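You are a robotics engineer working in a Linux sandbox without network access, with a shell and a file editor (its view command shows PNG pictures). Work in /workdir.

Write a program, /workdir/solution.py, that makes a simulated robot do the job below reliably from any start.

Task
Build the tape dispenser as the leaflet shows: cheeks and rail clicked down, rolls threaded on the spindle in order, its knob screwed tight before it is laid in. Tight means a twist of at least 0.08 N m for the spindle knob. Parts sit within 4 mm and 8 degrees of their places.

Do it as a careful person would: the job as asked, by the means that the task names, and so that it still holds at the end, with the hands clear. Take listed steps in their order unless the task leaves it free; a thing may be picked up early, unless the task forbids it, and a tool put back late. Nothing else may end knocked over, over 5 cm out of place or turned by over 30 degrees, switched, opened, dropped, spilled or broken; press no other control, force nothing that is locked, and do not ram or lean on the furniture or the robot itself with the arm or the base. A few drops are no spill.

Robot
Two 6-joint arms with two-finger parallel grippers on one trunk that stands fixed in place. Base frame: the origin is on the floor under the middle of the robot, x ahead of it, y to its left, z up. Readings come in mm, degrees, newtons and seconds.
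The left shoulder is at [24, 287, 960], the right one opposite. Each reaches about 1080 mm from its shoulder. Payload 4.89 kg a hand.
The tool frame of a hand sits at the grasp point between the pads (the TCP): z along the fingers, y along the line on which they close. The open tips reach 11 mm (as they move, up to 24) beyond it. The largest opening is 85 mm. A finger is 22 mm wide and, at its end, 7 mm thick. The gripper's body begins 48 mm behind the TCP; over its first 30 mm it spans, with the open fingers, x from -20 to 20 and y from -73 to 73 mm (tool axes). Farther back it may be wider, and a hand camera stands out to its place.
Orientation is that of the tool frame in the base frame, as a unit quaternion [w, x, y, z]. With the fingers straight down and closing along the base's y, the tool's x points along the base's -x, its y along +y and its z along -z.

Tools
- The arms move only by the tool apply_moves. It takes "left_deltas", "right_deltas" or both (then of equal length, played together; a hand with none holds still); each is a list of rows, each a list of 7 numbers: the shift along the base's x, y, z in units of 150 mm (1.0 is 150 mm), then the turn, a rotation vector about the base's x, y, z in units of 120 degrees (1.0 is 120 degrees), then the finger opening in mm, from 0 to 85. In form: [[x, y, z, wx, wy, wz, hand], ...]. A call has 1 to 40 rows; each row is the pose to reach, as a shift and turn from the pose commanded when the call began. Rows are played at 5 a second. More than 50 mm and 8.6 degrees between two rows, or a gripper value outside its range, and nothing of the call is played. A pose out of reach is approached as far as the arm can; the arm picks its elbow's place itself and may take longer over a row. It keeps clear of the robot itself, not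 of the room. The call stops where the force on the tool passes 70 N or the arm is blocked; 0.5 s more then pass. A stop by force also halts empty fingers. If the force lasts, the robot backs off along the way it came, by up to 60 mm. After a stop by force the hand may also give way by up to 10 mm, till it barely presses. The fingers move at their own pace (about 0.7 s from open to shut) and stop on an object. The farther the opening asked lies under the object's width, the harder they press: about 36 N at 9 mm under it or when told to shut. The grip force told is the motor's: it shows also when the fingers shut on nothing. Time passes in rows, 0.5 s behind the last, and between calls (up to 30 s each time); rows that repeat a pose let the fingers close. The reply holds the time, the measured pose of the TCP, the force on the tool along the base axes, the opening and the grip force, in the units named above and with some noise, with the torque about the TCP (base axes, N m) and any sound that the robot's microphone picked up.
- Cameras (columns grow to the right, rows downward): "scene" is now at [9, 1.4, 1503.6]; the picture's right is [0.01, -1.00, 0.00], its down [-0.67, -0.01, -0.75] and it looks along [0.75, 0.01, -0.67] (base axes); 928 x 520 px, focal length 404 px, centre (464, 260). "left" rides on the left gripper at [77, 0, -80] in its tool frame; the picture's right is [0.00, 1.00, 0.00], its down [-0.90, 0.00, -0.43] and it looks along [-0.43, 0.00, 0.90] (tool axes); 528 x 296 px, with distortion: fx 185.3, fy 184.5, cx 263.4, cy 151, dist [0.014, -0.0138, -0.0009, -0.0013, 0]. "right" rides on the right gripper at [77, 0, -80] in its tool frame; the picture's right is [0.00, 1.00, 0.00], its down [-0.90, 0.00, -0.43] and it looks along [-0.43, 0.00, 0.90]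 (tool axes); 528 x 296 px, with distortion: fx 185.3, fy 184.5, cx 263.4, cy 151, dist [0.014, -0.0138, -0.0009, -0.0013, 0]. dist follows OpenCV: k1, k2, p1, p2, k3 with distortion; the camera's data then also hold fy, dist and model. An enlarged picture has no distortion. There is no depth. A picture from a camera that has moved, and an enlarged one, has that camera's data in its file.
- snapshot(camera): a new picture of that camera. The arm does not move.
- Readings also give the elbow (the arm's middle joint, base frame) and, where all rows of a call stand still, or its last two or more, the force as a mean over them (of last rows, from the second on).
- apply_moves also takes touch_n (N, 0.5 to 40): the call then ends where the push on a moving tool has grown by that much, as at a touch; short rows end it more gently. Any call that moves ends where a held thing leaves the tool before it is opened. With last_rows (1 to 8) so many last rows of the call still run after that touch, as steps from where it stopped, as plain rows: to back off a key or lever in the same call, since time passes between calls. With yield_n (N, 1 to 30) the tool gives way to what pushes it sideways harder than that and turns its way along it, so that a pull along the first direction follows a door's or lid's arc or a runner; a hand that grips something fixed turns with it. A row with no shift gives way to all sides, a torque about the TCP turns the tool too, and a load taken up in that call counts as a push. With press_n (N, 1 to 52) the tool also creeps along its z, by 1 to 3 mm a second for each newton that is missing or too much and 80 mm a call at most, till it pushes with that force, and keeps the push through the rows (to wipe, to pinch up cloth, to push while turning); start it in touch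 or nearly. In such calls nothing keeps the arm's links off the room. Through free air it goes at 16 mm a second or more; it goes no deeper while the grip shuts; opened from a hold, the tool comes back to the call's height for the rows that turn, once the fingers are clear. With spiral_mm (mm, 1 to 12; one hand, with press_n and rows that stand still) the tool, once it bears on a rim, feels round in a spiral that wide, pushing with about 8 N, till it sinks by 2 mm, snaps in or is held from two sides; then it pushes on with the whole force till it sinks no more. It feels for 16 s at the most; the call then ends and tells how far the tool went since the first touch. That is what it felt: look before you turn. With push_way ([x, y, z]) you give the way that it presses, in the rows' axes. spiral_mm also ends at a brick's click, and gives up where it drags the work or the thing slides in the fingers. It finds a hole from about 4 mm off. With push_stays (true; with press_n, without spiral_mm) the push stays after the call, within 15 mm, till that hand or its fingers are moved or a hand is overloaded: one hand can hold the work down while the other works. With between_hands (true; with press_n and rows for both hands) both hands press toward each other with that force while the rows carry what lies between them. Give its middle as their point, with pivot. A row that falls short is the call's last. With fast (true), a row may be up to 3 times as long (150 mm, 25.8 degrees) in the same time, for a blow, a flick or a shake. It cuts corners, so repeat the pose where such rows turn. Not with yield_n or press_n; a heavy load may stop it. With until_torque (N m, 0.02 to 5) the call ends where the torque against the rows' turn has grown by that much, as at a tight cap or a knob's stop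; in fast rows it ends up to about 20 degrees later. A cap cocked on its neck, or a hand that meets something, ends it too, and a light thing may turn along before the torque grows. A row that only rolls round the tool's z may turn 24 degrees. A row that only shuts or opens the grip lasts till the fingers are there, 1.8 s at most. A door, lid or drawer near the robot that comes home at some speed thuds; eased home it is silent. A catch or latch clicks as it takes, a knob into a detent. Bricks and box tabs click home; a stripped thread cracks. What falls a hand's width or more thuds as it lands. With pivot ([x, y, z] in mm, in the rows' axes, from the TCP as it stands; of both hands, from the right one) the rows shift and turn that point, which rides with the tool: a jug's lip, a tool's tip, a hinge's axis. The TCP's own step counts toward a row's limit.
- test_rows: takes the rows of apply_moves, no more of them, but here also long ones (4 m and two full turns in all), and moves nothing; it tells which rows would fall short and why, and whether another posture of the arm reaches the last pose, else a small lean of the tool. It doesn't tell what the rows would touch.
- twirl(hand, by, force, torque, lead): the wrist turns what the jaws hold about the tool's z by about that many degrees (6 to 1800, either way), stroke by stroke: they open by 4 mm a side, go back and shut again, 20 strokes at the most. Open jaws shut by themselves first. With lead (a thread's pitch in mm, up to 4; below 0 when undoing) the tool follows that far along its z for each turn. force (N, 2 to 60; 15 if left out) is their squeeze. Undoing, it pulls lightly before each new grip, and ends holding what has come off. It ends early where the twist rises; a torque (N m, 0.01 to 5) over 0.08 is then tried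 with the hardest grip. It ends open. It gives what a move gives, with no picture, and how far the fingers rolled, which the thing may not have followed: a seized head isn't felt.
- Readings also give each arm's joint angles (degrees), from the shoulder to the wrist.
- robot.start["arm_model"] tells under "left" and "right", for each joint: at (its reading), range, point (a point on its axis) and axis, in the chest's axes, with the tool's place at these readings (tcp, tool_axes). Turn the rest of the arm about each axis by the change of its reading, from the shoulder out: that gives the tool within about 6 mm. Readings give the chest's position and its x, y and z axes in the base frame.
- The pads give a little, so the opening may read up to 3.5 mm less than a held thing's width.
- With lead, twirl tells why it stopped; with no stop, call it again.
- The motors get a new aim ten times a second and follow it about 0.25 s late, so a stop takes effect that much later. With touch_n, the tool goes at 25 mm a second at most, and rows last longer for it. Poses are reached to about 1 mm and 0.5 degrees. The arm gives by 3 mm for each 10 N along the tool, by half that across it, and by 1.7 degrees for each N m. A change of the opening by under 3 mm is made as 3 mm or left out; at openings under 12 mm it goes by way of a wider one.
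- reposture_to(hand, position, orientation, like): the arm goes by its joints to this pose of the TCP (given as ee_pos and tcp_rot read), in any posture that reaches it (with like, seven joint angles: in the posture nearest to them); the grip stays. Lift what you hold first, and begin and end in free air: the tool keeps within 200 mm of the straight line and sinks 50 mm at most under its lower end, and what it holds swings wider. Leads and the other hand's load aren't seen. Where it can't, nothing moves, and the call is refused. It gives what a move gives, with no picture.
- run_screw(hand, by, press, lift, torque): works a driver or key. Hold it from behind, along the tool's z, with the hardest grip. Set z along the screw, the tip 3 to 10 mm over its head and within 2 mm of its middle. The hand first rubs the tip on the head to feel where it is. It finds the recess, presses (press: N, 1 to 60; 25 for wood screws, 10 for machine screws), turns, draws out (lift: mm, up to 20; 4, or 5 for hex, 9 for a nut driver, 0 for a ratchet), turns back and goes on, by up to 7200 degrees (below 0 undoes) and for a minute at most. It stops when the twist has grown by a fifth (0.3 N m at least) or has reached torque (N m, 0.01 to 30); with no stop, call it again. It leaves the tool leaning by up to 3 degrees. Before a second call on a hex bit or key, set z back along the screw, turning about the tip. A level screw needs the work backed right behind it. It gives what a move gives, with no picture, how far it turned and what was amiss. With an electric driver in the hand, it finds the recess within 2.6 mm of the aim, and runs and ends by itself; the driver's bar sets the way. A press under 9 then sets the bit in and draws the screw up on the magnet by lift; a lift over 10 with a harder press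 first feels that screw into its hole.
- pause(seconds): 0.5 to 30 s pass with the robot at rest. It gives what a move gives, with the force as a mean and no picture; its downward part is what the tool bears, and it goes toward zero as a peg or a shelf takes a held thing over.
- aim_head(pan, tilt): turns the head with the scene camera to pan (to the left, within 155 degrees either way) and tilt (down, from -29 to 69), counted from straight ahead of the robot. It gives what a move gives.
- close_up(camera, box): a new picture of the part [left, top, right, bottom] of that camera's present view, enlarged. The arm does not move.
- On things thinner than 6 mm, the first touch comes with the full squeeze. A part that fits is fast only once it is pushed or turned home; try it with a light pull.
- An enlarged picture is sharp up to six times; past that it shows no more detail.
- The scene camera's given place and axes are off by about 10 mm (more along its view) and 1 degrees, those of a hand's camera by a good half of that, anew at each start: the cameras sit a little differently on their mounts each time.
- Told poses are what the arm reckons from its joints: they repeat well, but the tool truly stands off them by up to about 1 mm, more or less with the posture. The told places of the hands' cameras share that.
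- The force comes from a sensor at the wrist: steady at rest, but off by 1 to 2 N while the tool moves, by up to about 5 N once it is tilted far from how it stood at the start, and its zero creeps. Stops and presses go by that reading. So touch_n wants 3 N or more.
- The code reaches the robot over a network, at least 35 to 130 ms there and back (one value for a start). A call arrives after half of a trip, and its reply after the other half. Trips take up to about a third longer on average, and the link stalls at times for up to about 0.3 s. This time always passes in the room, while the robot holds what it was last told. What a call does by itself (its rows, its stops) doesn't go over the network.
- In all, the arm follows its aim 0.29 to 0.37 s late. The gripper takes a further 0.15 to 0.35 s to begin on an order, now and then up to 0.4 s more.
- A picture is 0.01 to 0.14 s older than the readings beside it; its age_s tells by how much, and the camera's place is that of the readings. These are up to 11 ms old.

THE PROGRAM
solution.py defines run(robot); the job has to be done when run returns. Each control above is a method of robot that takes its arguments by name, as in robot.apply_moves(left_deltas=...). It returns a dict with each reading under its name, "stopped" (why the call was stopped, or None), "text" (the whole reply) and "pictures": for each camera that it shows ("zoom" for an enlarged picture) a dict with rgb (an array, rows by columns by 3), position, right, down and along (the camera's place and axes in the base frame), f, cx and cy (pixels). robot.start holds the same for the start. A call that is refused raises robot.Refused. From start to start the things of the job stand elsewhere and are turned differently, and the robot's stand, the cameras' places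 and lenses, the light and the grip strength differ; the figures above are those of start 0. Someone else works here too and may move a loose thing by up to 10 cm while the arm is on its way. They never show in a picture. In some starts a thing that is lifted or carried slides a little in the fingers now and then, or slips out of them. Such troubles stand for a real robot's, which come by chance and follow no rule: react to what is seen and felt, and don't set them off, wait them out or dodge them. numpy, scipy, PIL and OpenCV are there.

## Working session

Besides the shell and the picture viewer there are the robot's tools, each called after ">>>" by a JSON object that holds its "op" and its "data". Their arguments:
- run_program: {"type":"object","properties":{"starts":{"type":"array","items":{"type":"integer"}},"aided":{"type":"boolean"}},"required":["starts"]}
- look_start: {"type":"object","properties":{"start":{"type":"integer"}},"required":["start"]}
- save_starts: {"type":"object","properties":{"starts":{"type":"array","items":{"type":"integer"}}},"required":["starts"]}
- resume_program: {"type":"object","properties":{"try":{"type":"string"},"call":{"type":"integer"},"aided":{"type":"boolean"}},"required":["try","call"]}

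Start 0 reads:
time_s: 0.0
left_ee_pos: [539.6, 152.2, 1039.1]
left_tcp_rot: [0.0, 0.0, 1.0, 0.0]
left_contact_force: [0.0, 0.0, 0.0]
left_ft_torque: [0.0, 0.0, 0.0]
left_finger_gap: 85.3
left_finger_force: 0.2
left_joint angles: [15.0, 7.2, 0.0, 97.6, 104.9, 90.0, 15.1]
left_elbow: [109.9, 399.0, 1382.1]
right_ee_pos: [557.3, -327.6, 1036.3]
right_tcp_rot: [0.0, 0.0, 1.0, 0.0]
right_contact_force: [0.0, 0.0, 0.0]
right_ft_torque: [0.0, 0.0, 0.0]
right_finger_gap: 85.3
right_finger_force: 0.1
right_joint angles: [-4.8, 1.4, 0.0, 104.4, 105.8, 90.0, -4.8]
right_elbow: [71.1, -413.9, 1385.0]
chest position: [-0.2, 0.0, 960.1]
chest axes: [[1.0, 0.0, 0.0], [0.0, 1.0, 0.0], [0.0, 0.0, 1.0]]
head pan, tilt: [0.8, 41.8]
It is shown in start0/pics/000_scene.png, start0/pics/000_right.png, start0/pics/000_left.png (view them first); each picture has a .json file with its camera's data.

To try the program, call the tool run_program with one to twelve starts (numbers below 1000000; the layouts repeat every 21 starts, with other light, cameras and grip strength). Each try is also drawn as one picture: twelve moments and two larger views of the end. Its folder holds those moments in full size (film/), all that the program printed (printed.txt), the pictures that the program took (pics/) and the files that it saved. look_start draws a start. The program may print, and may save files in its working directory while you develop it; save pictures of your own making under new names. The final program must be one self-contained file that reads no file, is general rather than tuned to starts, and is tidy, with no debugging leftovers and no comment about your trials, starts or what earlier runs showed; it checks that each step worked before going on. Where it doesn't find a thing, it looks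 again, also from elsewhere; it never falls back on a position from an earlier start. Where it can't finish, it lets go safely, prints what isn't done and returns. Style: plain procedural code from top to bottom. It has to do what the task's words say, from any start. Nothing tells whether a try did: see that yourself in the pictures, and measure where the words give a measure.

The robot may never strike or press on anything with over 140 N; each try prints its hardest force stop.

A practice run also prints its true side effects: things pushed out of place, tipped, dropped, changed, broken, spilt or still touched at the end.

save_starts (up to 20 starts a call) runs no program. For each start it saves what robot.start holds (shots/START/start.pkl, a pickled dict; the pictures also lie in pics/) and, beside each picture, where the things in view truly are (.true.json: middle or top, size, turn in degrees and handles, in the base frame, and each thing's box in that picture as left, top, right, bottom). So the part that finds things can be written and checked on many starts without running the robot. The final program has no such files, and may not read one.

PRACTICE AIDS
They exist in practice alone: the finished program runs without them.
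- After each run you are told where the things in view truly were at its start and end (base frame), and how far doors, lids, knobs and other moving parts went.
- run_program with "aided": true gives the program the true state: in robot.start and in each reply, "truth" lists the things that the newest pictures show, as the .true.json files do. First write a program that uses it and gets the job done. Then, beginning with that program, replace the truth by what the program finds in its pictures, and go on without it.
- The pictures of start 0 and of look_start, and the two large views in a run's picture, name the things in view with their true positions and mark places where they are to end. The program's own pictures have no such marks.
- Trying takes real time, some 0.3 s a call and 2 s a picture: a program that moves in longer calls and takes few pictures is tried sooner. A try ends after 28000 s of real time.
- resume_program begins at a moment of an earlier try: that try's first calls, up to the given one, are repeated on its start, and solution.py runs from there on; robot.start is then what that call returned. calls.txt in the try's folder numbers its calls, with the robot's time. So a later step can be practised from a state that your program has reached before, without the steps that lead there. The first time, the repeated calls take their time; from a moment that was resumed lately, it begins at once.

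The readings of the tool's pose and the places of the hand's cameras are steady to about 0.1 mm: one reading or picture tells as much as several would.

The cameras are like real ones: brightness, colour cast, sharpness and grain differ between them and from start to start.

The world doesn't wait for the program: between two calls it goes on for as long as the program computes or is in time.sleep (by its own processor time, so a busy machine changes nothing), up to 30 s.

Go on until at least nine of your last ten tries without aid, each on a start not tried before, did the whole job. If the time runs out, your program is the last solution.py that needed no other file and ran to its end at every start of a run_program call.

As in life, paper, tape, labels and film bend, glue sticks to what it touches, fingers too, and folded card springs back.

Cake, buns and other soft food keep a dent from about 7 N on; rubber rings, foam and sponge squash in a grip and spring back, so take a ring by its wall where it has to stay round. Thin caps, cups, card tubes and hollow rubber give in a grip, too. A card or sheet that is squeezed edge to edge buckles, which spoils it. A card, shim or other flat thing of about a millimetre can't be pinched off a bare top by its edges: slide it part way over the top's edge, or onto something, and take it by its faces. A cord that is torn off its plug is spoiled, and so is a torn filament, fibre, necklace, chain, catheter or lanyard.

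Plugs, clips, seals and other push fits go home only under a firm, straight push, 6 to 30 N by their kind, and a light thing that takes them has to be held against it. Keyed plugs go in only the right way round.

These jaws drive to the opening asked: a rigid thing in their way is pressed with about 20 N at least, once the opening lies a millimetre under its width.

```bash
cd /workdir; ls -laR . | head -60; nproc; free -g; python3 -c "import cv2, scipy, numpy; print(cv2.__version__, scipy.__version__, numpy.__version__)"
```

```text
.:
total 16
drwxr-xr-x  4 agent agent 4096 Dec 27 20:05 .
drwxr-xr-x 22 root  root  4096 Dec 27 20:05 ..
drwxr-xr-x  2 agent agent 4096 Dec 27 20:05 pics
drwxr-xr-x  3 agent agent 4096 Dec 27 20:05 start0

./pics:
total 8
drwxr-xr-x 2 agent agent 4096 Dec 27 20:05 .
drwxr-xr-x 4 agent agent 4096 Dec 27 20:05 ..

./start0:
total 12
drwxr-xr-x 3 agent agent 4096 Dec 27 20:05 .
drwxr-xr-x 4 agent agent 4096 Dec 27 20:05 ..
drwxr-xr-x 2 agent agent 4096 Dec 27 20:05 pics

./start0/pics:
total 1196
drwxr-xr-x 2 agent agent   4096 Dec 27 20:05 .
drwxr-xr-x 3 agent agent   4096 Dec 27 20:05 ..
-rw-r--r-- 1 agent agent    272 Jan  1  1970 000_left.json
-rw-r--r-- 1 agent agent 250456 Jan  1  1970 000_left.png
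-rw-r--r-- 1 agent agent    274 Jan  1  1970 000_right.json
-rw-r--r-- 1 agent agent 231214 Jan  1  1970 000_right.png
-rw-r--r-- 1 agent agent    191 Jan  1  1970 000_scene.json
-rw-r--r-- 1 agent agent 714242 Jan  1  1970 000_scene.png
2
               total        used        free      shared  buff/cache   available
Mem:               3           0           3           0           0           3
Swap:              0           0           0
4.12.0 1.16.1 2.3.5
```

View /workdir/start0/pics/000_scene.png

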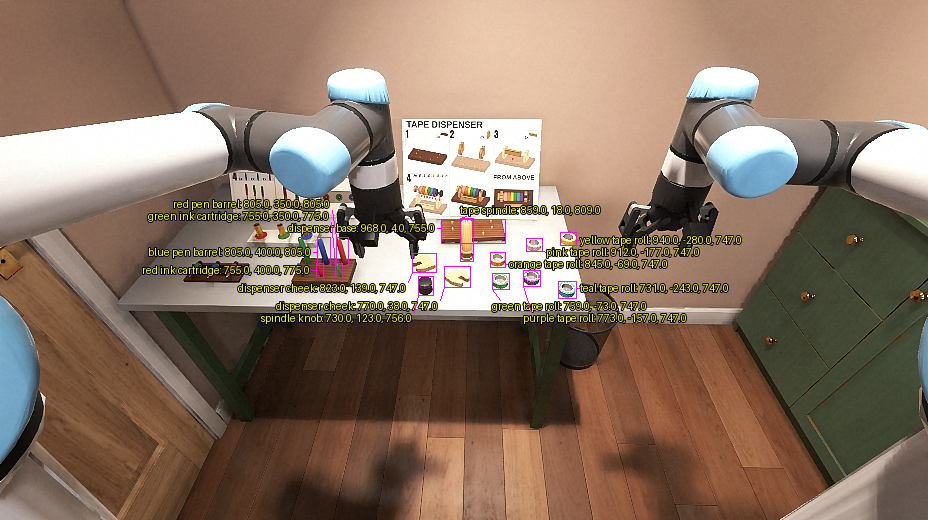

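View /workdir/start0/pics/000_right.png

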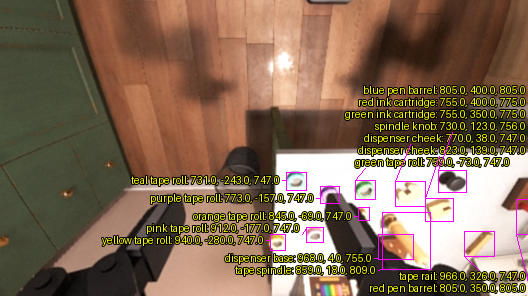

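View /workdir/start0/pics/000_left.png

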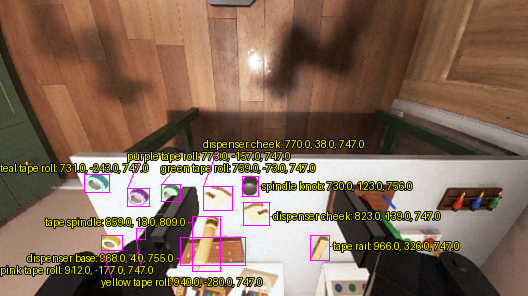

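>>> {"op": "save_starts", "data": {"starts": [0,1,2,3,4,5,6,7,8,9,10,11,12,13,14,15,16,17,18,19]}}

```text
shots/0: start.pkl, pics/000_scene.true.json, pics/000_right.true.json, pics/000_left.true.json
shots/1: start.pkl, pics/000_scene.true.json, pics/000_right.true.json, pics/000_left.true.json
shots/2: start.pkl, pics/000_scene.true.json, pics/000_right.true.json, pics/000_left.true.json
shots/3: start.pkl, pics/000_scene.true.json, pics/000_right.true.json, pics/000_left.true.json
shots/4: start.pkl, pics/000_scene.true.json, pics/000_right.true.json, pics/000_left.true.json
shots/5: start.pkl, pics/000_scene.true.json, pics/000_right.true.json, pics/000_left.true.json
shots/6: start.pkl, pics/000_scene.true.json, pics/000_right.true.json, pics/000_left.true.json
shots/7: start.pkl, pics/000_scene.true.json, pics/000_right.true.json, pics/000_left.true.json
shots/8: start.pkl, pics/000_scene.true.json, pics/000_right.true.json, pics/000_left.true.json
shots/9: start.pkl, pics/000_scene.true.json, pics/000_right.true.json, pics/000_left.true.json
shots/10: start.pkl, pics/000_scene.true.json, pics/000_right.true.json, pics/000_left.true.json
shots/11: start.pkl, pics/000_scene.true.json, pics/000_right.true.json, pics/000_left.true.json
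shots/12: start.pkl, pics/000_scene.true.json, pics/000_right.true.json, pics/000_left.true.json
shots/13: start.pkl, pics/000_scene.true.json, pics/000_right.true.json, pics/000_left.true.json
shots/14: start.pkl, pics/000_scene.true.json, pics/000_right.true.json, pics/000_left.true.json
shots/15: start.pkl, pics/000_scene.true.json, pics/000_right.true.json, pics/000_left.true.json
shots/16: start.pkl, pics/000_scene.true.json, pics/000_right.true.json, pics/000_left.true.json
shots/17: start.pkl, pics/000_scene.true.json, pics/000_right.true.json, pics/000_left.true.json
shots/18: start.pkl, pics/000_scene.true.json, pics/000_right.true.json, pics/000_left.true.json
shots/19: start.pkl, pics/000_scene.true.json, pics/000_right.true.json, pics/000_left.true.json
```

```bash
cd /workdir; cat start0/pics/*.json; ls -R shots | head -40
```

```text
{"position": [462.3, 152.2, 1118.3], "right": [-0.0009, 1.0, 0.0016], "down": [0.9026, 0.0001, 0.4305], "along": [0.4305, 0.0018, -0.9026], "f": 185.3, "cx": 263.4, "cy": 151.0, "fy": 184.5, "dist": [0.014, -0.0138, -0.0009, -0.0013, 0], "model": "radial", "age_s": 0.027}{"position": [480.9, -327.0, 1116.0], "right": [-0.0001, 1.0, 0.0019], "down": [0.9031, -0.0007, 0.4295], "along": [0.4296, 0.0017, -0.9031], "f": 185.3, "cx": 263.4, "cy": 151.0, "fy": 184.5, "dist": [0.014, -0.0138, -0.0009, -0.0013, 0], "model": "radial", "age_s": 0.035}{"position": [9.0, 1.4, 1503.6], "right": [0.0145, -0.9999, 0.0], "down": [-0.666, -0.0097, -0.7459], "along": [0.7458, 0.0108, -0.6661], "f": 403.9, "cx": 464.0, "cy": 260.0, "age_s": 0.032}shots:
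0
1
10
11
12
13
14
15
16
17
18
19
2
3
4
5
6
7
8
9

shots/0:
pics
start.pkl

shots/0/pics:
000_left.json
000_left.png
000_left.true.json
000_right.json
000_right.png
000_right.true.json
000_scene.json
000_scene.png
000_scene.true.json

shots/1:
pics
start.pkl
```

```bash
cd /workdir; cat shots/0/pics/000_scene.true.json; echo; python3 -c "
import pickle
s=pickle.load(open('shots/0/start.pkl','rb'))
for k,v in s.items():
    if k!='pictures': print(k, ':', v)
for k,v in s['pictures'].items(): print(k, {a:(b if a!='rgb' else b.shape) for a,b in v.items()})
"
```

```text
{"time_s": 0.0, "things": [{"name": "dispenser base", "centre": [968.0, 4.0, 755.0], "size": [190.0, 90.0, 31.0], "yaw": -85.0, "tilt": 0, "foot_top_z": [740.0, 771.0], "box": [441, 219, 505, 243]}, {"name": "tape spindle", "centre": [859.0, 18.0, 809.0], "size": [38.0, 38.0, 138.0], "yaw": -135.0, "tilt": 0, "foot_top_z": [740.0, 878.0], "box": [460, 218, 473, 261]}, {"name": "pink tape roll", "centre": [912.0, -177.0, 747.0], "size": [44.0, 44.0, 15.0], "yaw": 11.0, "tilt": 0, "foot_top_z": [740.0, 755.0], "box": [526, 238, 542, 251]}, {"name": "orange tape roll", "centre": [845.0, -69.0, 747.0], "size": [44.0, 44.0, 15.0], "yaw": -108.0, "tilt": 0, "foot_top_z": [740.0, 755.0], "box": [490, 252, 505, 267]}, {"name": "yellow tape roll", "centre": [940.0, -280.0, 747.0], "size": [44.0, 44.0, 15.0], "yaw": 46.0, "tilt": 0, "foot_top_z": [740.0, 755.0], "box": [560, 232, 576, 245]}, {"name": "green tape roll", "centre": [759.0, -73.0, 747.0], "size": [44.0, 44.0, 15.0], "yaw": 88.0, "tilt": 0, "foot_top_z": [740.0, 755.0], "box": [492, 273, 509, 289]}, {"name": "teal tape roll", "centre": [731.0, -243.0, 747.0], "size": [44.0, 44.0, 15.0], "yaw": 18.0, "tilt": 0, "foot_top_z": [740.0, 755.0], "box": [558, 281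, 576, 298]}, {"name": "purple tape roll", "centre": [773.0, -157.0, 747.0], "size": [44.0, 44.0, 15.0], "yaw": -5.0, "tilt": 0, "foot_top_z": [740.0, 755.0], "box": [523, 270, 540, 286]}, {"name": "dispenser cheek", "centre": [823.0, 139.0, 747.0], "size": [14.0, 54.0, 52.0], "yaw": 111.0, "tilt": 90, "foot_top_z": [740.0, 754.0], "box": [412, 253, 436, 272]}, {"name": "dispenser cheek", "centre": [770.0, 38.0, 747.0], "size": [14.0, 54.0, 52.0], "yaw": -143.0, "tilt": 90, "foot_top_z": [740.0, 754.0], "box": [444, 266, 470, 287]}, {"name": "tape rail", "centre": [966.0, 326.0, 747.0], "size": [90.0, 14.0, 24.0], "yaw": 169.0, "tilt": 90, "foot_top_z": [740.0, 754.0]}, {"name": "spindle knob", "centre": [730.0, 123.0, 756.0], "size": [38.0, 38.0, 33.0], "yaw": -52.0, "tilt": 0, "foot_top_z": [740.0, 773.0], "box": [418, 276, 433, 295]}, {"name": "green ink cartridge", "centre": [755.0, 350.0, 775.0], "size": [7.0, 7.0, 60.0], "yaw": -180.0, "tilt": 0, "foot_top_z": [745.0, 805.0], "box": [335, 263, 342, 277]}, {"name": "red pen barrel", "centre": [805.0, 350.0, 805.0], "size": [15.0, 15.0, 88.0], "yaw": 180.0, "tilt": 0, "foot_top_z": [761.0, 849.0], "box": [336, 237, 348, 265]}, {"name": "red ink cartridge", "centre": [755.0, 400.0, 775.0], "size": [7.0, 7.0, 60.0], "yaw": -180.0, "tilt": 0, "foot_top_z": [745.0, 805.0], "box": [316, 263, 323, 277]}, {"name": "blue pen barrel", "centre": [805.0, 400.0, 805.0], "size": [15.0, 15.0, 88.0], "yaw": 180.0, "tilt": 0, "foot_top_z": [761.0, 849.0], "box": [317, 237, 330, 265]}]}
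stopped : None
text : time_s: 0.0
left_ee_pos: [539.6, 152.2, 1039.1]
left_tcp_rot: [0.0, 0.0, 1.0, 0.0]
left_contact_force: [0.0, 0.0, 0.0]
left_ft_torque: [0.0, 0.0, 0.0]
left_finger_gap: 85.3
left_finger_force: 0.2
left_joint angles: [15.0, 7.2, 0.0, 97.6, 104.9, 90.0, 15.1]
left_elbow: [109.9, 399.0, 1382.1]
right_ee_pos: [557.3, -327.6, 1036.3]
right_tcp_rot: [0.0, 0.0, 1.0, 0.0]
right_contact_force: [0.0, 0.0, 0.0]
right_ft_torque: [0.0, 0.0, 0.0]
right_finger_gap: 85.3
right_finger_force: 0.1
right_joint angles: [-4.8, 1.4, 0.0, 104.4, 105.8, 90.0, -4.8]
right_elbow: [71.1, -413.9, 1385.0]
chest position: [-0.2, 0.0, 960.1]
chest axes: [[1.0, 0.0, 0.0], [0.0, 1.0, 0.0], [0.0, 0.0, 1.0]]
head pan, tilt: [0.8, 41.8]
time_s : 0.0
left_ee_pos : [539.6, 152.2, 1039.1]
left_tcp_rot : [0.0, 0.0, 1.0, 0.0]
left_contact_force : [0.0, 0.0, 0.0]
left_ft_torque : [0.0, 0.0, 0.0]
left_finger_gap : 85.3
left_finger_force : 0.2
left_joint angles : [15.0, 7.2, 0.0, 97.6, 104.9, 90.0, 15.1]
left_elbow : [109.9, 399.0, 1382.1]
right_ee_pos : [557.3, -327.6, 1036.3]
right_tcp_rot : [0.0, 0.0, 1.0, 0.0]
right_contact_force : [0.0, 0.0, 0.0]
right_ft_torque : [0.0, 0.0, 0.0]
right_finger_gap : 85.3
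right_finger_force : 0.1
right_joint angles : [-4.8, 1.4, 0.0, 104.4, 105.8, 90.0, -4.8]
right_elbow : [71.1, -413.9, 1385.0]
chest position : [-0.2, 0.0, 960.1]
chest axes : [[1.0, 0.0, 0.0], [0.0, 1.0, 0.0], [0.0, 0.0, 1.0]]
head pan, tilt : [0.8, 41.8]
arm_model : {'left': {'at': [15.05, 7.24, 0.0, 97.62, 104.89, 90.0, 15.06], 'range': [[-170.0, 170.0], [-95.0, 112.0], [0.0, 0.0], [2.0, 164.0], [-66.0, 273.0], [-170.0, 170.0], [-175.0, 175.0]], 'point': [[60.0, 420.0, 0.0], [24.2, 286.7, 0.0], [24.2, 286.7, 0.0], [109.9, 399.3, 421.6], [475.8, 300.9, 321.1], [442.8, 178.3, 321.1], [539.5, 152.3, 221.1]], 'axis': [[0.0, 0.0, -1.0], [0.2596, 0.9657, 0.0], [0.0, 0.0, 0.0], [0.2596, 0.9657, 0.0], [-0.2596, -0.9657, 0.0], [0.9657, -0.2596, 0.0004], [-0.0004, 0.0002, 1.0]], 'slides': [False, False, False, False, False, False, False], 'tcp': [539.5, 152.3, 79.1], 'tool_axes': [[-1.0, -0.0003, -0.0004], [-0.0003, 1.0, -0.0002], [0.0004, -0.0002, -1.0]]}, 'right': {'at': [-4.85, 1.41, 0.0, 104.37, 105.76, 89.99, -4.83], 'range': [[-170.0, 170.0], [-95.0, 112.0], [0.0, 0.0], [2.0, 164.0], [-66.0, 273.0], [-170.0, 170.0], [-175.0, 175.0]], 'point': [[60.0, -420.0, 0.0], [71.7, -282.5, 0.0], [71.7, -282.5, 0.0], [71.0, -413.9, 424.9], [446.9, -445.8, 318.3], [457.6, -319.3, 318.3], [557.2, -327.7, 218.3]], 'axis': [[0.0, 0.0, 1.0], [0.0845, 0.9964, 0.0], [0.0, 0.0, 0.0], [0.0845, 0.9964, 0.0], [-0.0845, -0.9964, 0.0], [-0.9964, 0.0845, 0.0003], [-0.0003, 0.0002, -1.0]], 'slides': [False, False, False, False, False, False, False], 'tcp': [557.2, -327.7, 76.2], 'tool_axes': [[-1.0, 0.0003, 0.0003], [0.0003, 1.0, 0.0002], [-0.0003, 0.0002, -1.0]]}}
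scene {'position': array([9.0000e+00, 1.4000e+00, 1.5036e+03]), 'right': array([ 0.0145, -0.9999,  0.    ]), 'down': array([-0.666 , -0.0097, -0.7459]), 'along': array([ 0.7458,  0.0108, -0.6661]), 'f': 403.9, 'cx': 464.0, 'cy': 260.0, 'age_s': 0.032, 'rgb': (520, 928, 3)}
right {'position': array([ 480.9, -327. , 1116. ]), 'right': array([-1.0e-04,  1.0e+00,  1.9e-03]), 'down': array([ 9.031e-01, -7.000e-04,  4.295e-01]), 'along': array([ 0.4296,  0.0017, -0.9031]), 'f': 185.3, 'cx': 263.4, 'cy': 151.0, 'fy': 184.5, 'dist': array([ 0.014 , -0.0138, -0.0009, -0.0013,  0.    ]), 'model': 'radial', 'age_s': 0.035, 'rgb': (296, 528, 3)}
left {'position': array([ 462.3,  152.2, 1118.3]), 'right': array([-9.0e-04,  1.0e+00,  1.6e-03]), 'down': array([9.026e-01, 1.000e-04, 4.305e-01]), 'along': array([ 0.4305,  0.0018, -0.9026]), 'f': 185.3, 'cx': 263.4, 'cy': 151.0, 'fy': 184.5, 'dist': array([ 0.014 , -0.0138, -0.0009, -0.0013,  0.    ]), 'model': 'radial', 'age_s': 0.027, 'rgb': (296, 528, 3)}
```

View /workdir/shots/0/pics/000_scene.png

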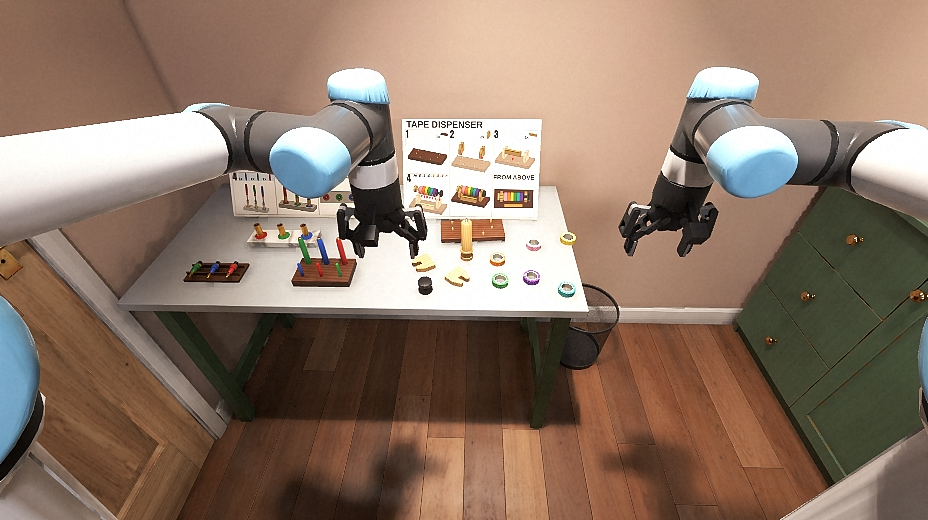

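```bash
cd /workdir; cat > solution.py <<'EOF'
def run(robot):
    r = robot.close_up(camera="scene", box=[395, 112, 550, 225])
    print(r["text"]); print({k:(v if k!='rgb' else v.shape) for k,v in r["pictures"]["zoom"].items()})
    robot.close_up(camera="scene", box=[400, 125, 475, 172])
    robot.close_up(camera="scene", box=[470, 125, 545, 172])
    robot.close_up(camera="scene", box=[400, 170, 475, 220])
    robot.close_up(camera="scene", box=[470, 170, 545, 220])
    robot.close_up(camera="scene", box=[400, 210, 520, 300])
    robot.close_up(camera="scene", box=[480, 220, 590, 305])
EOF
python3 - <<'EOF'
import json,glob
for s in range(20):
    th={}
    for c in ('scene','left','right'):
        for t in json.load(open(f'shots/{s}/pics/000_{c}.true.json'))['things']:
            th[(t['name'],tuple(t['centre']))]=t
    print('start',s)
    for (n,c),t in sorted(th.items()):
        print('   ',n,[int(x) for x in c],t['size'],t['yaw'],t['tilt'],t['foot_top_z'])
    if s>3: break
EOF
```

```text
start 0
    blue pen barrel [805, 400, 805] [15.0, 15.0, 88.0] 180.0 0 [761.0, 849.0]
    dispenser base [968, 4, 755] [190.0, 90.0, 31.0] -85.0 0 [740.0, 771.0]
    dispenser cheek [770, 38, 747] [14.0, 54.0, 52.0] -143.0 90 [740.0, 754.0]
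    dispenser cheek [823, 139, 747] [14.0, 54.0, 52.0] 111.0 90 [740.0, 754.0]
    green ink cartridge [755, 350, 775] [7.0, 7.0, 60.0] -180.0 0 [745.0, 805.0]
    green tape roll [759, -73, 747] [44.0, 44.0, 15.0] 88.0 0 [740.0, 755.0]
    orange tape roll [845, -69, 747] [44.0, 44.0, 15.0] -108.0 0 [740.0, 755.0]
    pink tape roll [912, -177, 747] [44.0, 44.0, 15.0] 11.0 0 [740.0, 755.0]
    purple tape roll [773, -157, 747] [44.0, 44.0, 15.0] -5.0 0 [740.0, 755.0]
    red ink cartridge [755, 400, 775] [7.0, 7.0, 60.0] -180.0 0 [745.0, 805.0]
    red pen barrel [805, 350, 805] [15.0, 15.0, 88.0] 180.0 0 [761.0, 849.0]
    spindle knob [730, 123, 756] [38.0, 38.0, 33.0] -52.0 0 [740.0, 773.0]
    tape rail [966, 326, 747] [90.0, 14.0, 24.0] 169.0 90 [740.0, 754.0]
    tape spindle [859, 18, 809] [38.0, 38.0, 138.0] -135.0 0 [740.0, 878.0]
    teal tape roll [731, -243, 747] [44.0, 44.0, 15.0] 18.0 0 [740.0, 755.0]
    yellow tape roll [940, -280, 747] [44.0, 44.0, 15.0] 46.0 0 [740.0, 755.0]
start 1
    blue pen barrel [755, 300, 805] [15.0, 15.0, 88.0] 180.0 0 [761.0, 849.0]
    dispenser base [803, -88, 755] [190.0, 90.0, 31.0] -177.0 0 [740.0, 771.0]
    dispenser cheek [815, 131, 747] [14.0, 54.0, 52.0] 132.0 90 [740.0, 754.0]
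    dispenser cheek [922, 21, 747] [14.0, 54.0, 52.0] -141.0 90 [740.0, 754.0]
    green ink cartridge [705, 250, 775] [7.0, 7.0, 60.0] -180.0 0 [745.0, 805.0]
    green tape roll [748, -208, 747] [44.0, 44.0, 15.0] -80.0 0 [740.0, 755.0]
    orange tape roll [722, 12, 747] [44.0, 44.0, 15.0] 148.0 0 [740.0, 755.0]
    pink tape roll [1075, -371, 747] [44.0, 44.0, 15.0] 62.0 0 [740.0, 755.0]
    purple tape roll [745, -295, 747] [44.0, 44.0, 15.0] -4.0 0 [740.0, 755.0]
    red ink cartridge [705, 300, 775] [7.0, 7.0, 60.0] -180.0 0 [745.0, 805.0]
    red pen barrel [755, 250, 805] [15.0, 15.0, 88.0] 180.0 0 [761.0, 849.0]
    spindle knob [797, 51, 756] [38.0, 38.0, 33.0] 112.0 0 [740.0, 773.0]
    tape rail [735, 133, 747] [90.0, 14.0, 24.0] 100.0 90 [740.0, 754.0]
    tape spindle [669, 133, 809] [38.0, 38.0, 138.0] 91.0 0 [740.0, 878.0]
    teal tape roll [838, -247, 747] [44.0, 44.0, 15.0] -91.0 0 [740.0, 755.0]
    yellow tape roll [913, -206, 747] [44.0, 44.0, 15.0] 4.0 0 [740.0, 755.0]
start 2
    blue pen barrel [755, 400, 805] [15.0, 15.0, 88.0] 180.0 0 [761.0, 849.0]
    dispenser base [845, -63, 755] [190.0, 90.0, 31.0] 82.0 0 [740.0, 771.0]
    dispenser cheek [733, 256, 747] [14.0, 54.0, 52.0] -1.0 90 [740.0, 754.0]
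    dispenser cheek [1044, 264, 747] [14.0, 54.0, 52.0] 72.0 90 [740.0, 754.0]
    green ink cartridge [705, 350, 775] [7.0, 7.0, 60.0] 180.0 0 [745.0, 805.0]
    green tape roll [686, 137, 747] [44.0, 44.0, 15.0] 39.0 0 [740.0, 755.0]
    orange tape roll [735, 34, 747] [44.0, 44.0, 15.0] -97.0 0 [740.0, 755.0]
    pink tape roll [1002, -243, 747] [44.0, 44.0, 15.0] 35.0 0 [740.0, 755.0]
    purple tape roll [672, -213, 747] [44.0, 44.0, 15.0] -109.0 0 [740.0, 755.0]
    red ink cartridge [705, 400, 775] [7.0, 7.0, 60.0] 180.0 0 [745.0, 805.0]
    red pen barrel [755, 350, 805] [15.0, 15.0, 88.0] 180.0 0 [761.0, 849.0]
    spindle knob [744, -157, 756] [38.0, 38.0, 33.0] 40.0 0 [740.0, 773.0]
    tape rail [868, 183, 747] [90.0, 14.0, 24.0] 109.0 90 [740.0, 754.0]
    tape spindle [746, -85, 809] [38.0, 38.0, 138.0] 82.0 0 [740.0, 878.0]
    teal tape roll [750, -229, 747] [44.0, 44.0, 15.0] 14.0 0 [740.0, 755.0]
    yellow tape roll [854, -236, 747] [44.0, 44.0, 15.0] 73.0 0 [740.0, 755.0]
start 3
    dispenser base [702, -65, 755] [190.0, 90.0, 31.0] -143.0 0 [740.0, 771.0]
    dispenser cheek [716, 256, 747] [14.0, 54.0, 52.0] -111.0 90 [740.0, 754.0]
    dispenser cheek [787, 190, 747] [14.0, 54.0, 52.0] 43.0 90 [740.0, 754.0]
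    green ink cartridge [817, 315, 775] [7.0, 7.0, 60.0] 135.0 0 [745.0, 805.0]
    green tape roll [513, -77, 747] [44.0, 44.0, 15.0] -141.0 0 [740.0, 755.0]
    leaflet [856, -159, 873] [420.0, 193.0, 265.0] -134.0 0 [740.0, 1005.0]
    orange tape roll [514, -217, 747] [44.0, 44.0, 15.0] 117.0 0 [740.0, 755.0]
    pink tape roll [624, 29, 747] [44.0, 44.0, 15.0] -99.0 0 [740.0, 755.0]
    purple tape roll [589, -186, 747] [44.0, 44.0, 15.0] 131.0 0 [740.0, 755.0]
    red pen barrel [852, 279, 805] [15.0, 15.0, 88.0] 135.0 0 [761.0, 849.0]
    spindle knob [886, 89, 756] [38.0, 38.0, 33.0] 57.0 0 [740.0, 773.0]
    tape rail [801, 68, 747] [90.0, 14.0, 24.0] -69.0 90 [740.0, 754.0]
    tape spindle [645, 143, 809] [38.0, 38.0, 138.0] 173.0 0 [740.0, 878.0]
    teal tape roll [357, -87, 747] [44.0, 44.0, 15.0] -27.0 0 [740.0, 755.0]
    yellow tape roll [615, -306, 747] [44.0, 44.0, 15.0] 77.0 0 [740.0, 755.0]
start 4
    blue pen barrel [755, 500, 805] [15.0, 15.0, 88.0] 180.0 0 [761.0, 849.0]
    dispenser base [863, 118, 755] [190.0, 90.0, 31.0] -90.0 0 [740.0, 771.0]
    dispenser cheek [695, 133, 747] [14.0, 54.0, 52.0] 157.0 90 [740.0, 754.0]
    dispenser cheek [920, 313, 747] [14.0, 54.0, 52.0] -64.0 90 [740.0, 754.0]
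    green ink cartridge [705, 450, 775] [7.0, 7.0, 60.0] 180.0 0 [745.0, 805.0]
    green tape roll [824, -20, 747] [44.0, 44.0, 15.0] 171.0 0 [740.0, 755.0]
    orange tape roll [740, 47, 747] [44.0, 44.0, 15.0] -75.0 0 [740.0, 755.0]
    pink tape roll [875, -154, 747] [44.0, 44.0, 15.0] 85.0 0 [740.0, 755.0]
    purple tape roll [727, -31, 747] [44.0, 44.0, 15.0] 42.0 0 [740.0, 755.0]
    red ink cartridge [705, 500, 775] [7.0, 7.0, 60.0] 180.0 0 [745.0, 805.0]
    red pen barrel [755, 450, 805] [15.0, 15.0, 88.0] 180.0 0 [761.0, 849.0]
    spindle knob [837, 385, 756] [38.0, 38.0, 33.0] 58.0 0 [740.0, 773.0]
    tape rail [697, 210, 747] [90.0, 14.0, 24.0] 164.0 90 [740.0, 754.0]
    tape spindle [834, 276, 809] [38.0, 38.0, 138.0] -180.0 0 [740.0, 878.0]
    teal tape roll [796, -118, 747] [44.0, 44.0, 15.0] 54.0 0 [740.0, 755.0]
    yellow tape roll [907, -62, 747] [44.0, 44.0, 15.0] -139.0 0 [740.0, 755.0]
```

>>> {"op": "run_program", "data": {"starts": [0]}}

```text
start 0: the program ran to its end; ended at 1 s after 7 calls; force stops 0; side effects: none; picture: runs/002_start0/film.png
truly, at the start (base frame, mm): dispenser base middle [968.0, 4.0, 755.0], turned -85.0 degrees; tape spindle middle [859.0, 18.0, 809.0], turned -135.0 degrees; pink tape roll middle [912.0, -177.0, 747.0], turned 11.0 degrees; orange tape roll middle [845.0, -69.0, 747.0], turned -108.0 degrees; yellow tape roll middle [940.0, -280.0, 747.0], turned 46.0 degrees; green tape roll middle [759.0, -73.0, 747.0], turned 88.0 degrees; teal tape roll middle [731.0, -243.0, 747.0], turned 18.0 degrees; purple tape roll middle [773.0, -157.0, 747.0], turned -5.0 degrees; dispenser cheek middle [823.0, 139.0, 747.0], turned 111.0 degrees; dispenser cheek middle [770.0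, 38.0, 747.0], turned -143.0 degrees; tape rail middle [966.0, 326.0, 747.0], turned 169.0 degrees; spindle knob middle [730.0, 123.0, 756.0], turned -52.0 degrees; green ink cartridge middle [755.0, 350.0, 775.0], turned -180.0 degrees; red pen barrel middle [805.0, 350.0, 805.0], turned 180.0 degrees; red ink cartridge middle [755.0, 400.0, 775.0], turned -180.0 degrees; blue pen barrel middle [805.0, 400.0, 805.0], turned 180.0 degrees
truly, at the end (base frame, mm): dispenser base middle [968.0, 4.0, 755.0], turned -85.0 degrees; tape spindle middle [859.0, 18.0, 809.0], turned -135.0 degrees; pink tape roll middle [912.0, -177.0, 747.0], turned 11.0 degrees; orange tape roll middle [845.0, -69.0, 747.0], turned -108.0 degrees; yellow tape roll middle [940.0, -280.0, 747.0], turned 46.0 degrees; green tape roll middle [759.0, -73.0, 747.0], turned 88.0 degrees; teal tape roll middle [731.0, -243.0, 747.0], turned 18.0 degrees; purple tape roll middle [773.0, -157.0, 747.0], turned -5.0 degrees; dispenser cheek middle [823.0, 139.0, 747.0], turned 111.0 degrees; dispenser cheek middle [770.0, 38.0, 747.0], turned -143.0 degrees; tape rail middle [966.0, 326.0, 747.0], turned 169.0 degrees; spindle knob middle [730.0, 123.0, 756.0], turned -52.0 degrees; green ink cartridge middle [755.0, 350.0, 775.0], turned -180.0 degrees; red pen barrel middle [805.0, 350.0, 805.0], turned 180.0 degrees; red ink cartridge middle [755.0, 400.0, 775.0], turned -180.0 degrees; blue pen barrel middle [805.0, 400.0, 805.0], turned 180.0 degrees
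4.60 times; it has an f, cx and cy of its own
{'position': array([9.0000e+00, 1.4000e+00, 1.5036e+03]), 'right': array([ 0.0145, -0.9999,  0.    ]), 'down': array([-0.666 , -0.0097, -0.7459]), 'along': array([ 0.7458,  0.0108, -0.6661]), 'f': 1858.5, 'cx': 424.9, 'cy': 681.1, 'age_s': 0.015, 'rgb': (520, 928, 3)}
```

```bash
cd /workdir; ls -R runs/002_start0; cat runs/002_start0/calls.txt
```

```text
runs/002_start0:
calls.txt
film
film.png
pics
printed.txt
solution.py

runs/002_start0/film:
00_0s.png
01_0s.png
02_0s.png
03_0s.png
04_0s.png
05_0s.png
06_1s.png
07_1s.png
08_1s.png
09_1s.png
10_1s.png
11_1s.png

runs/002_start0/pics:
000_left.json
000_left.png
000_right.json
000_right.png
000_scene.json
000_scene.png
001_zoom.json
001_zoom.png
002_zoom.json
002_zoom.png
003_zoom.json
003_zoom.png
004_zoom.json
004_zoom.png
005_zoom.json
005_zoom.png
006_zoom.json
006_zoom.png
007_zoom.json
007_zoom.png
1 0.1 s close_up
2 0.2 s close_up
3 0.2 s close_up
4 0.3 s close_up
5 0.4 s close_up
6 0.6 s close_up
7 0.7 s close_up
```

View /workdir/runs/002_start0/film.png

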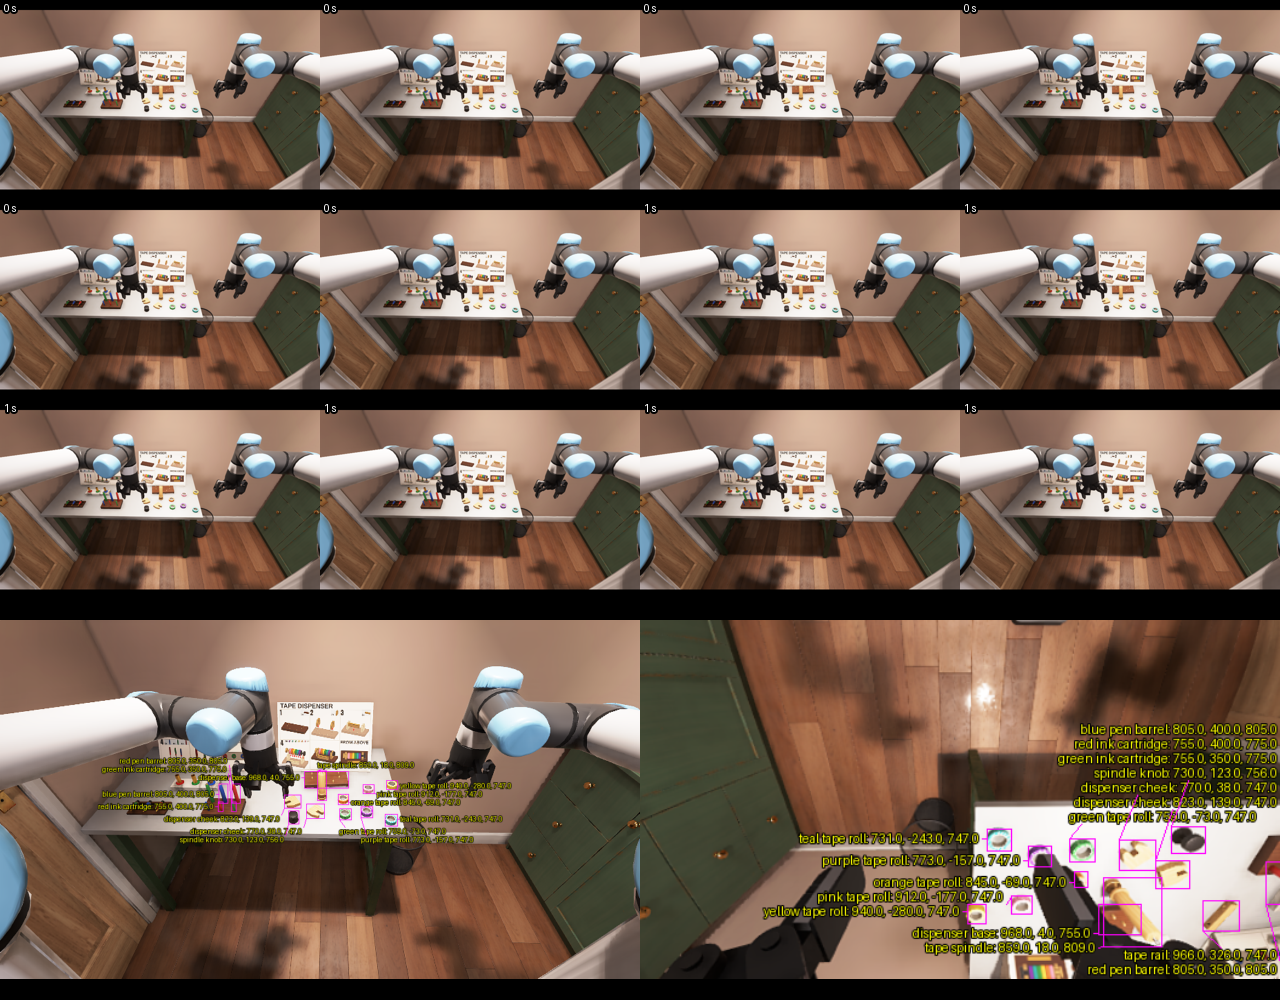

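View /workdir/runs/002_start0/pics/001_zoom.png

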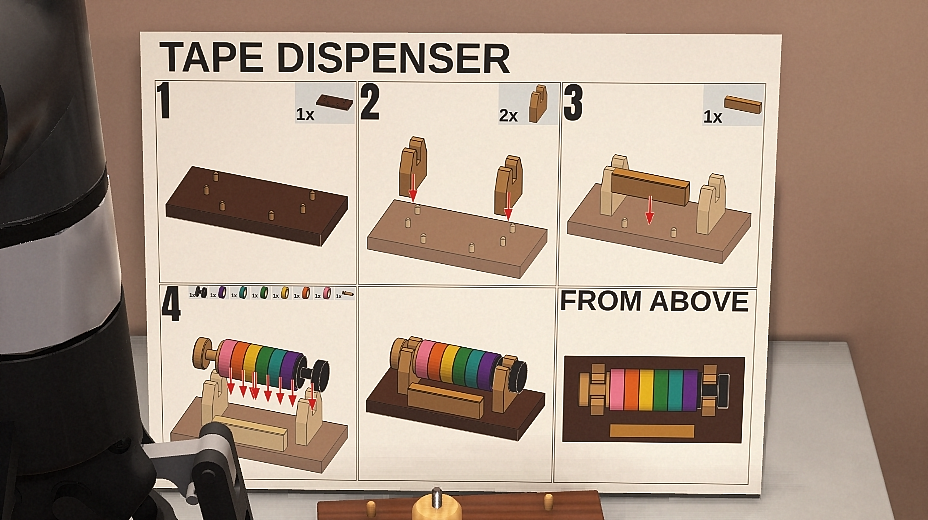

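View /workdir/runs/002_start0/pics/004_zoom.png

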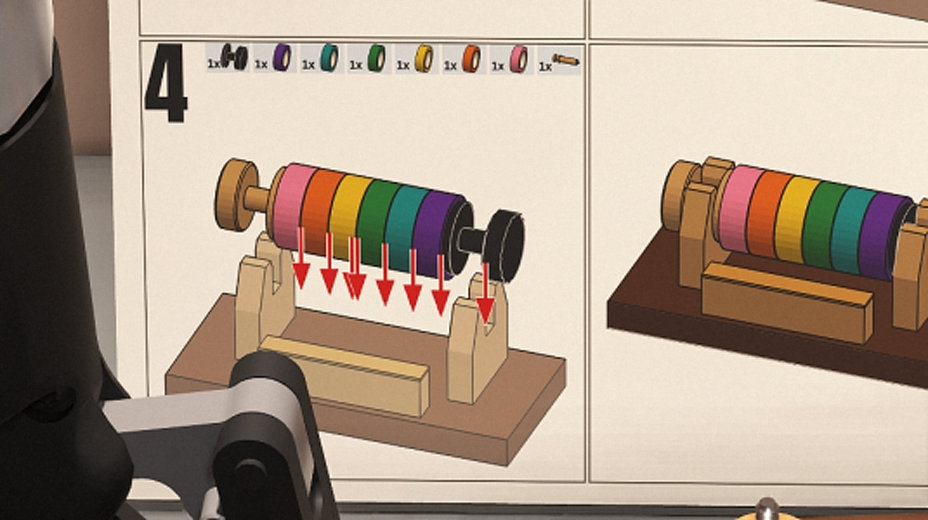

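View /workdir/runs/002_start0/pics/006_zoom.png

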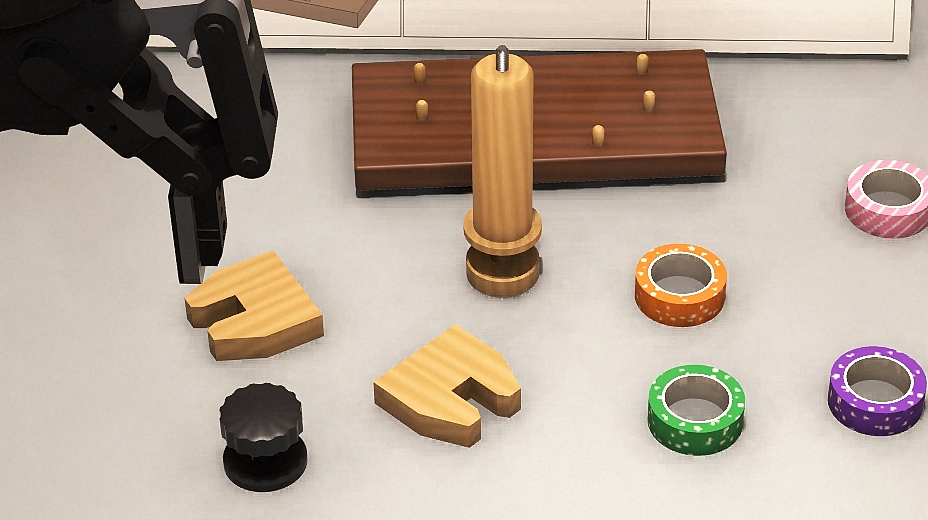

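View /workdir/runs/002_start0/pics/005_zoom.png

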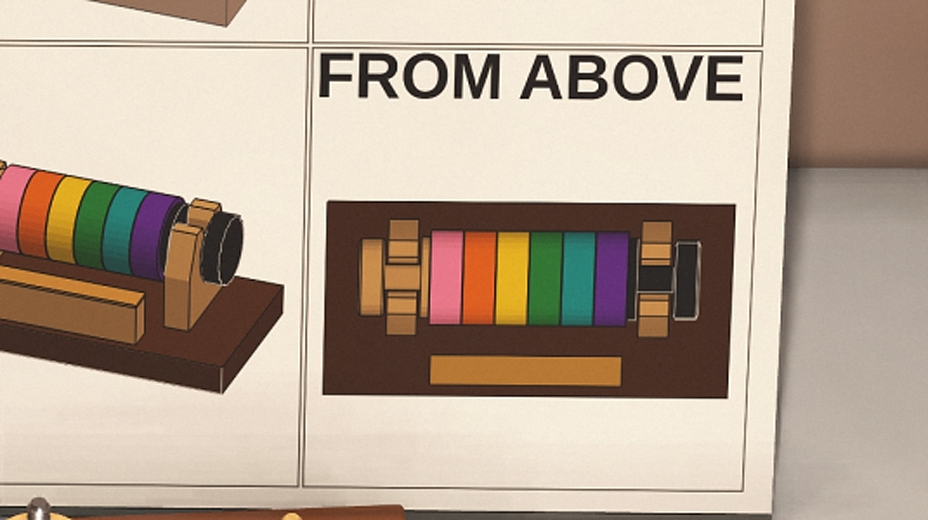

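```bash
cd /workdir; mkdir -p tmp; python3 - <<'EOF'
from PIL import Image, ImageDraw
for k in range(2):
    W=Image.new('RGB',(3*620,4*330))
    for i in range(10):
        s=k*10+i
        im=Image.open(f'shots/{s}/pics/000_scene.png').convert('RGB').crop((154,80,774,410))
        ImageDraw.Draw(im).text((5,5),str(s),fill=(255,255,0))
        W.paste(im,((i%3)*620,(i//3)*330))
    W.save(f'tmp/m{k}.png')
EOF
```

```text
(no output)
```

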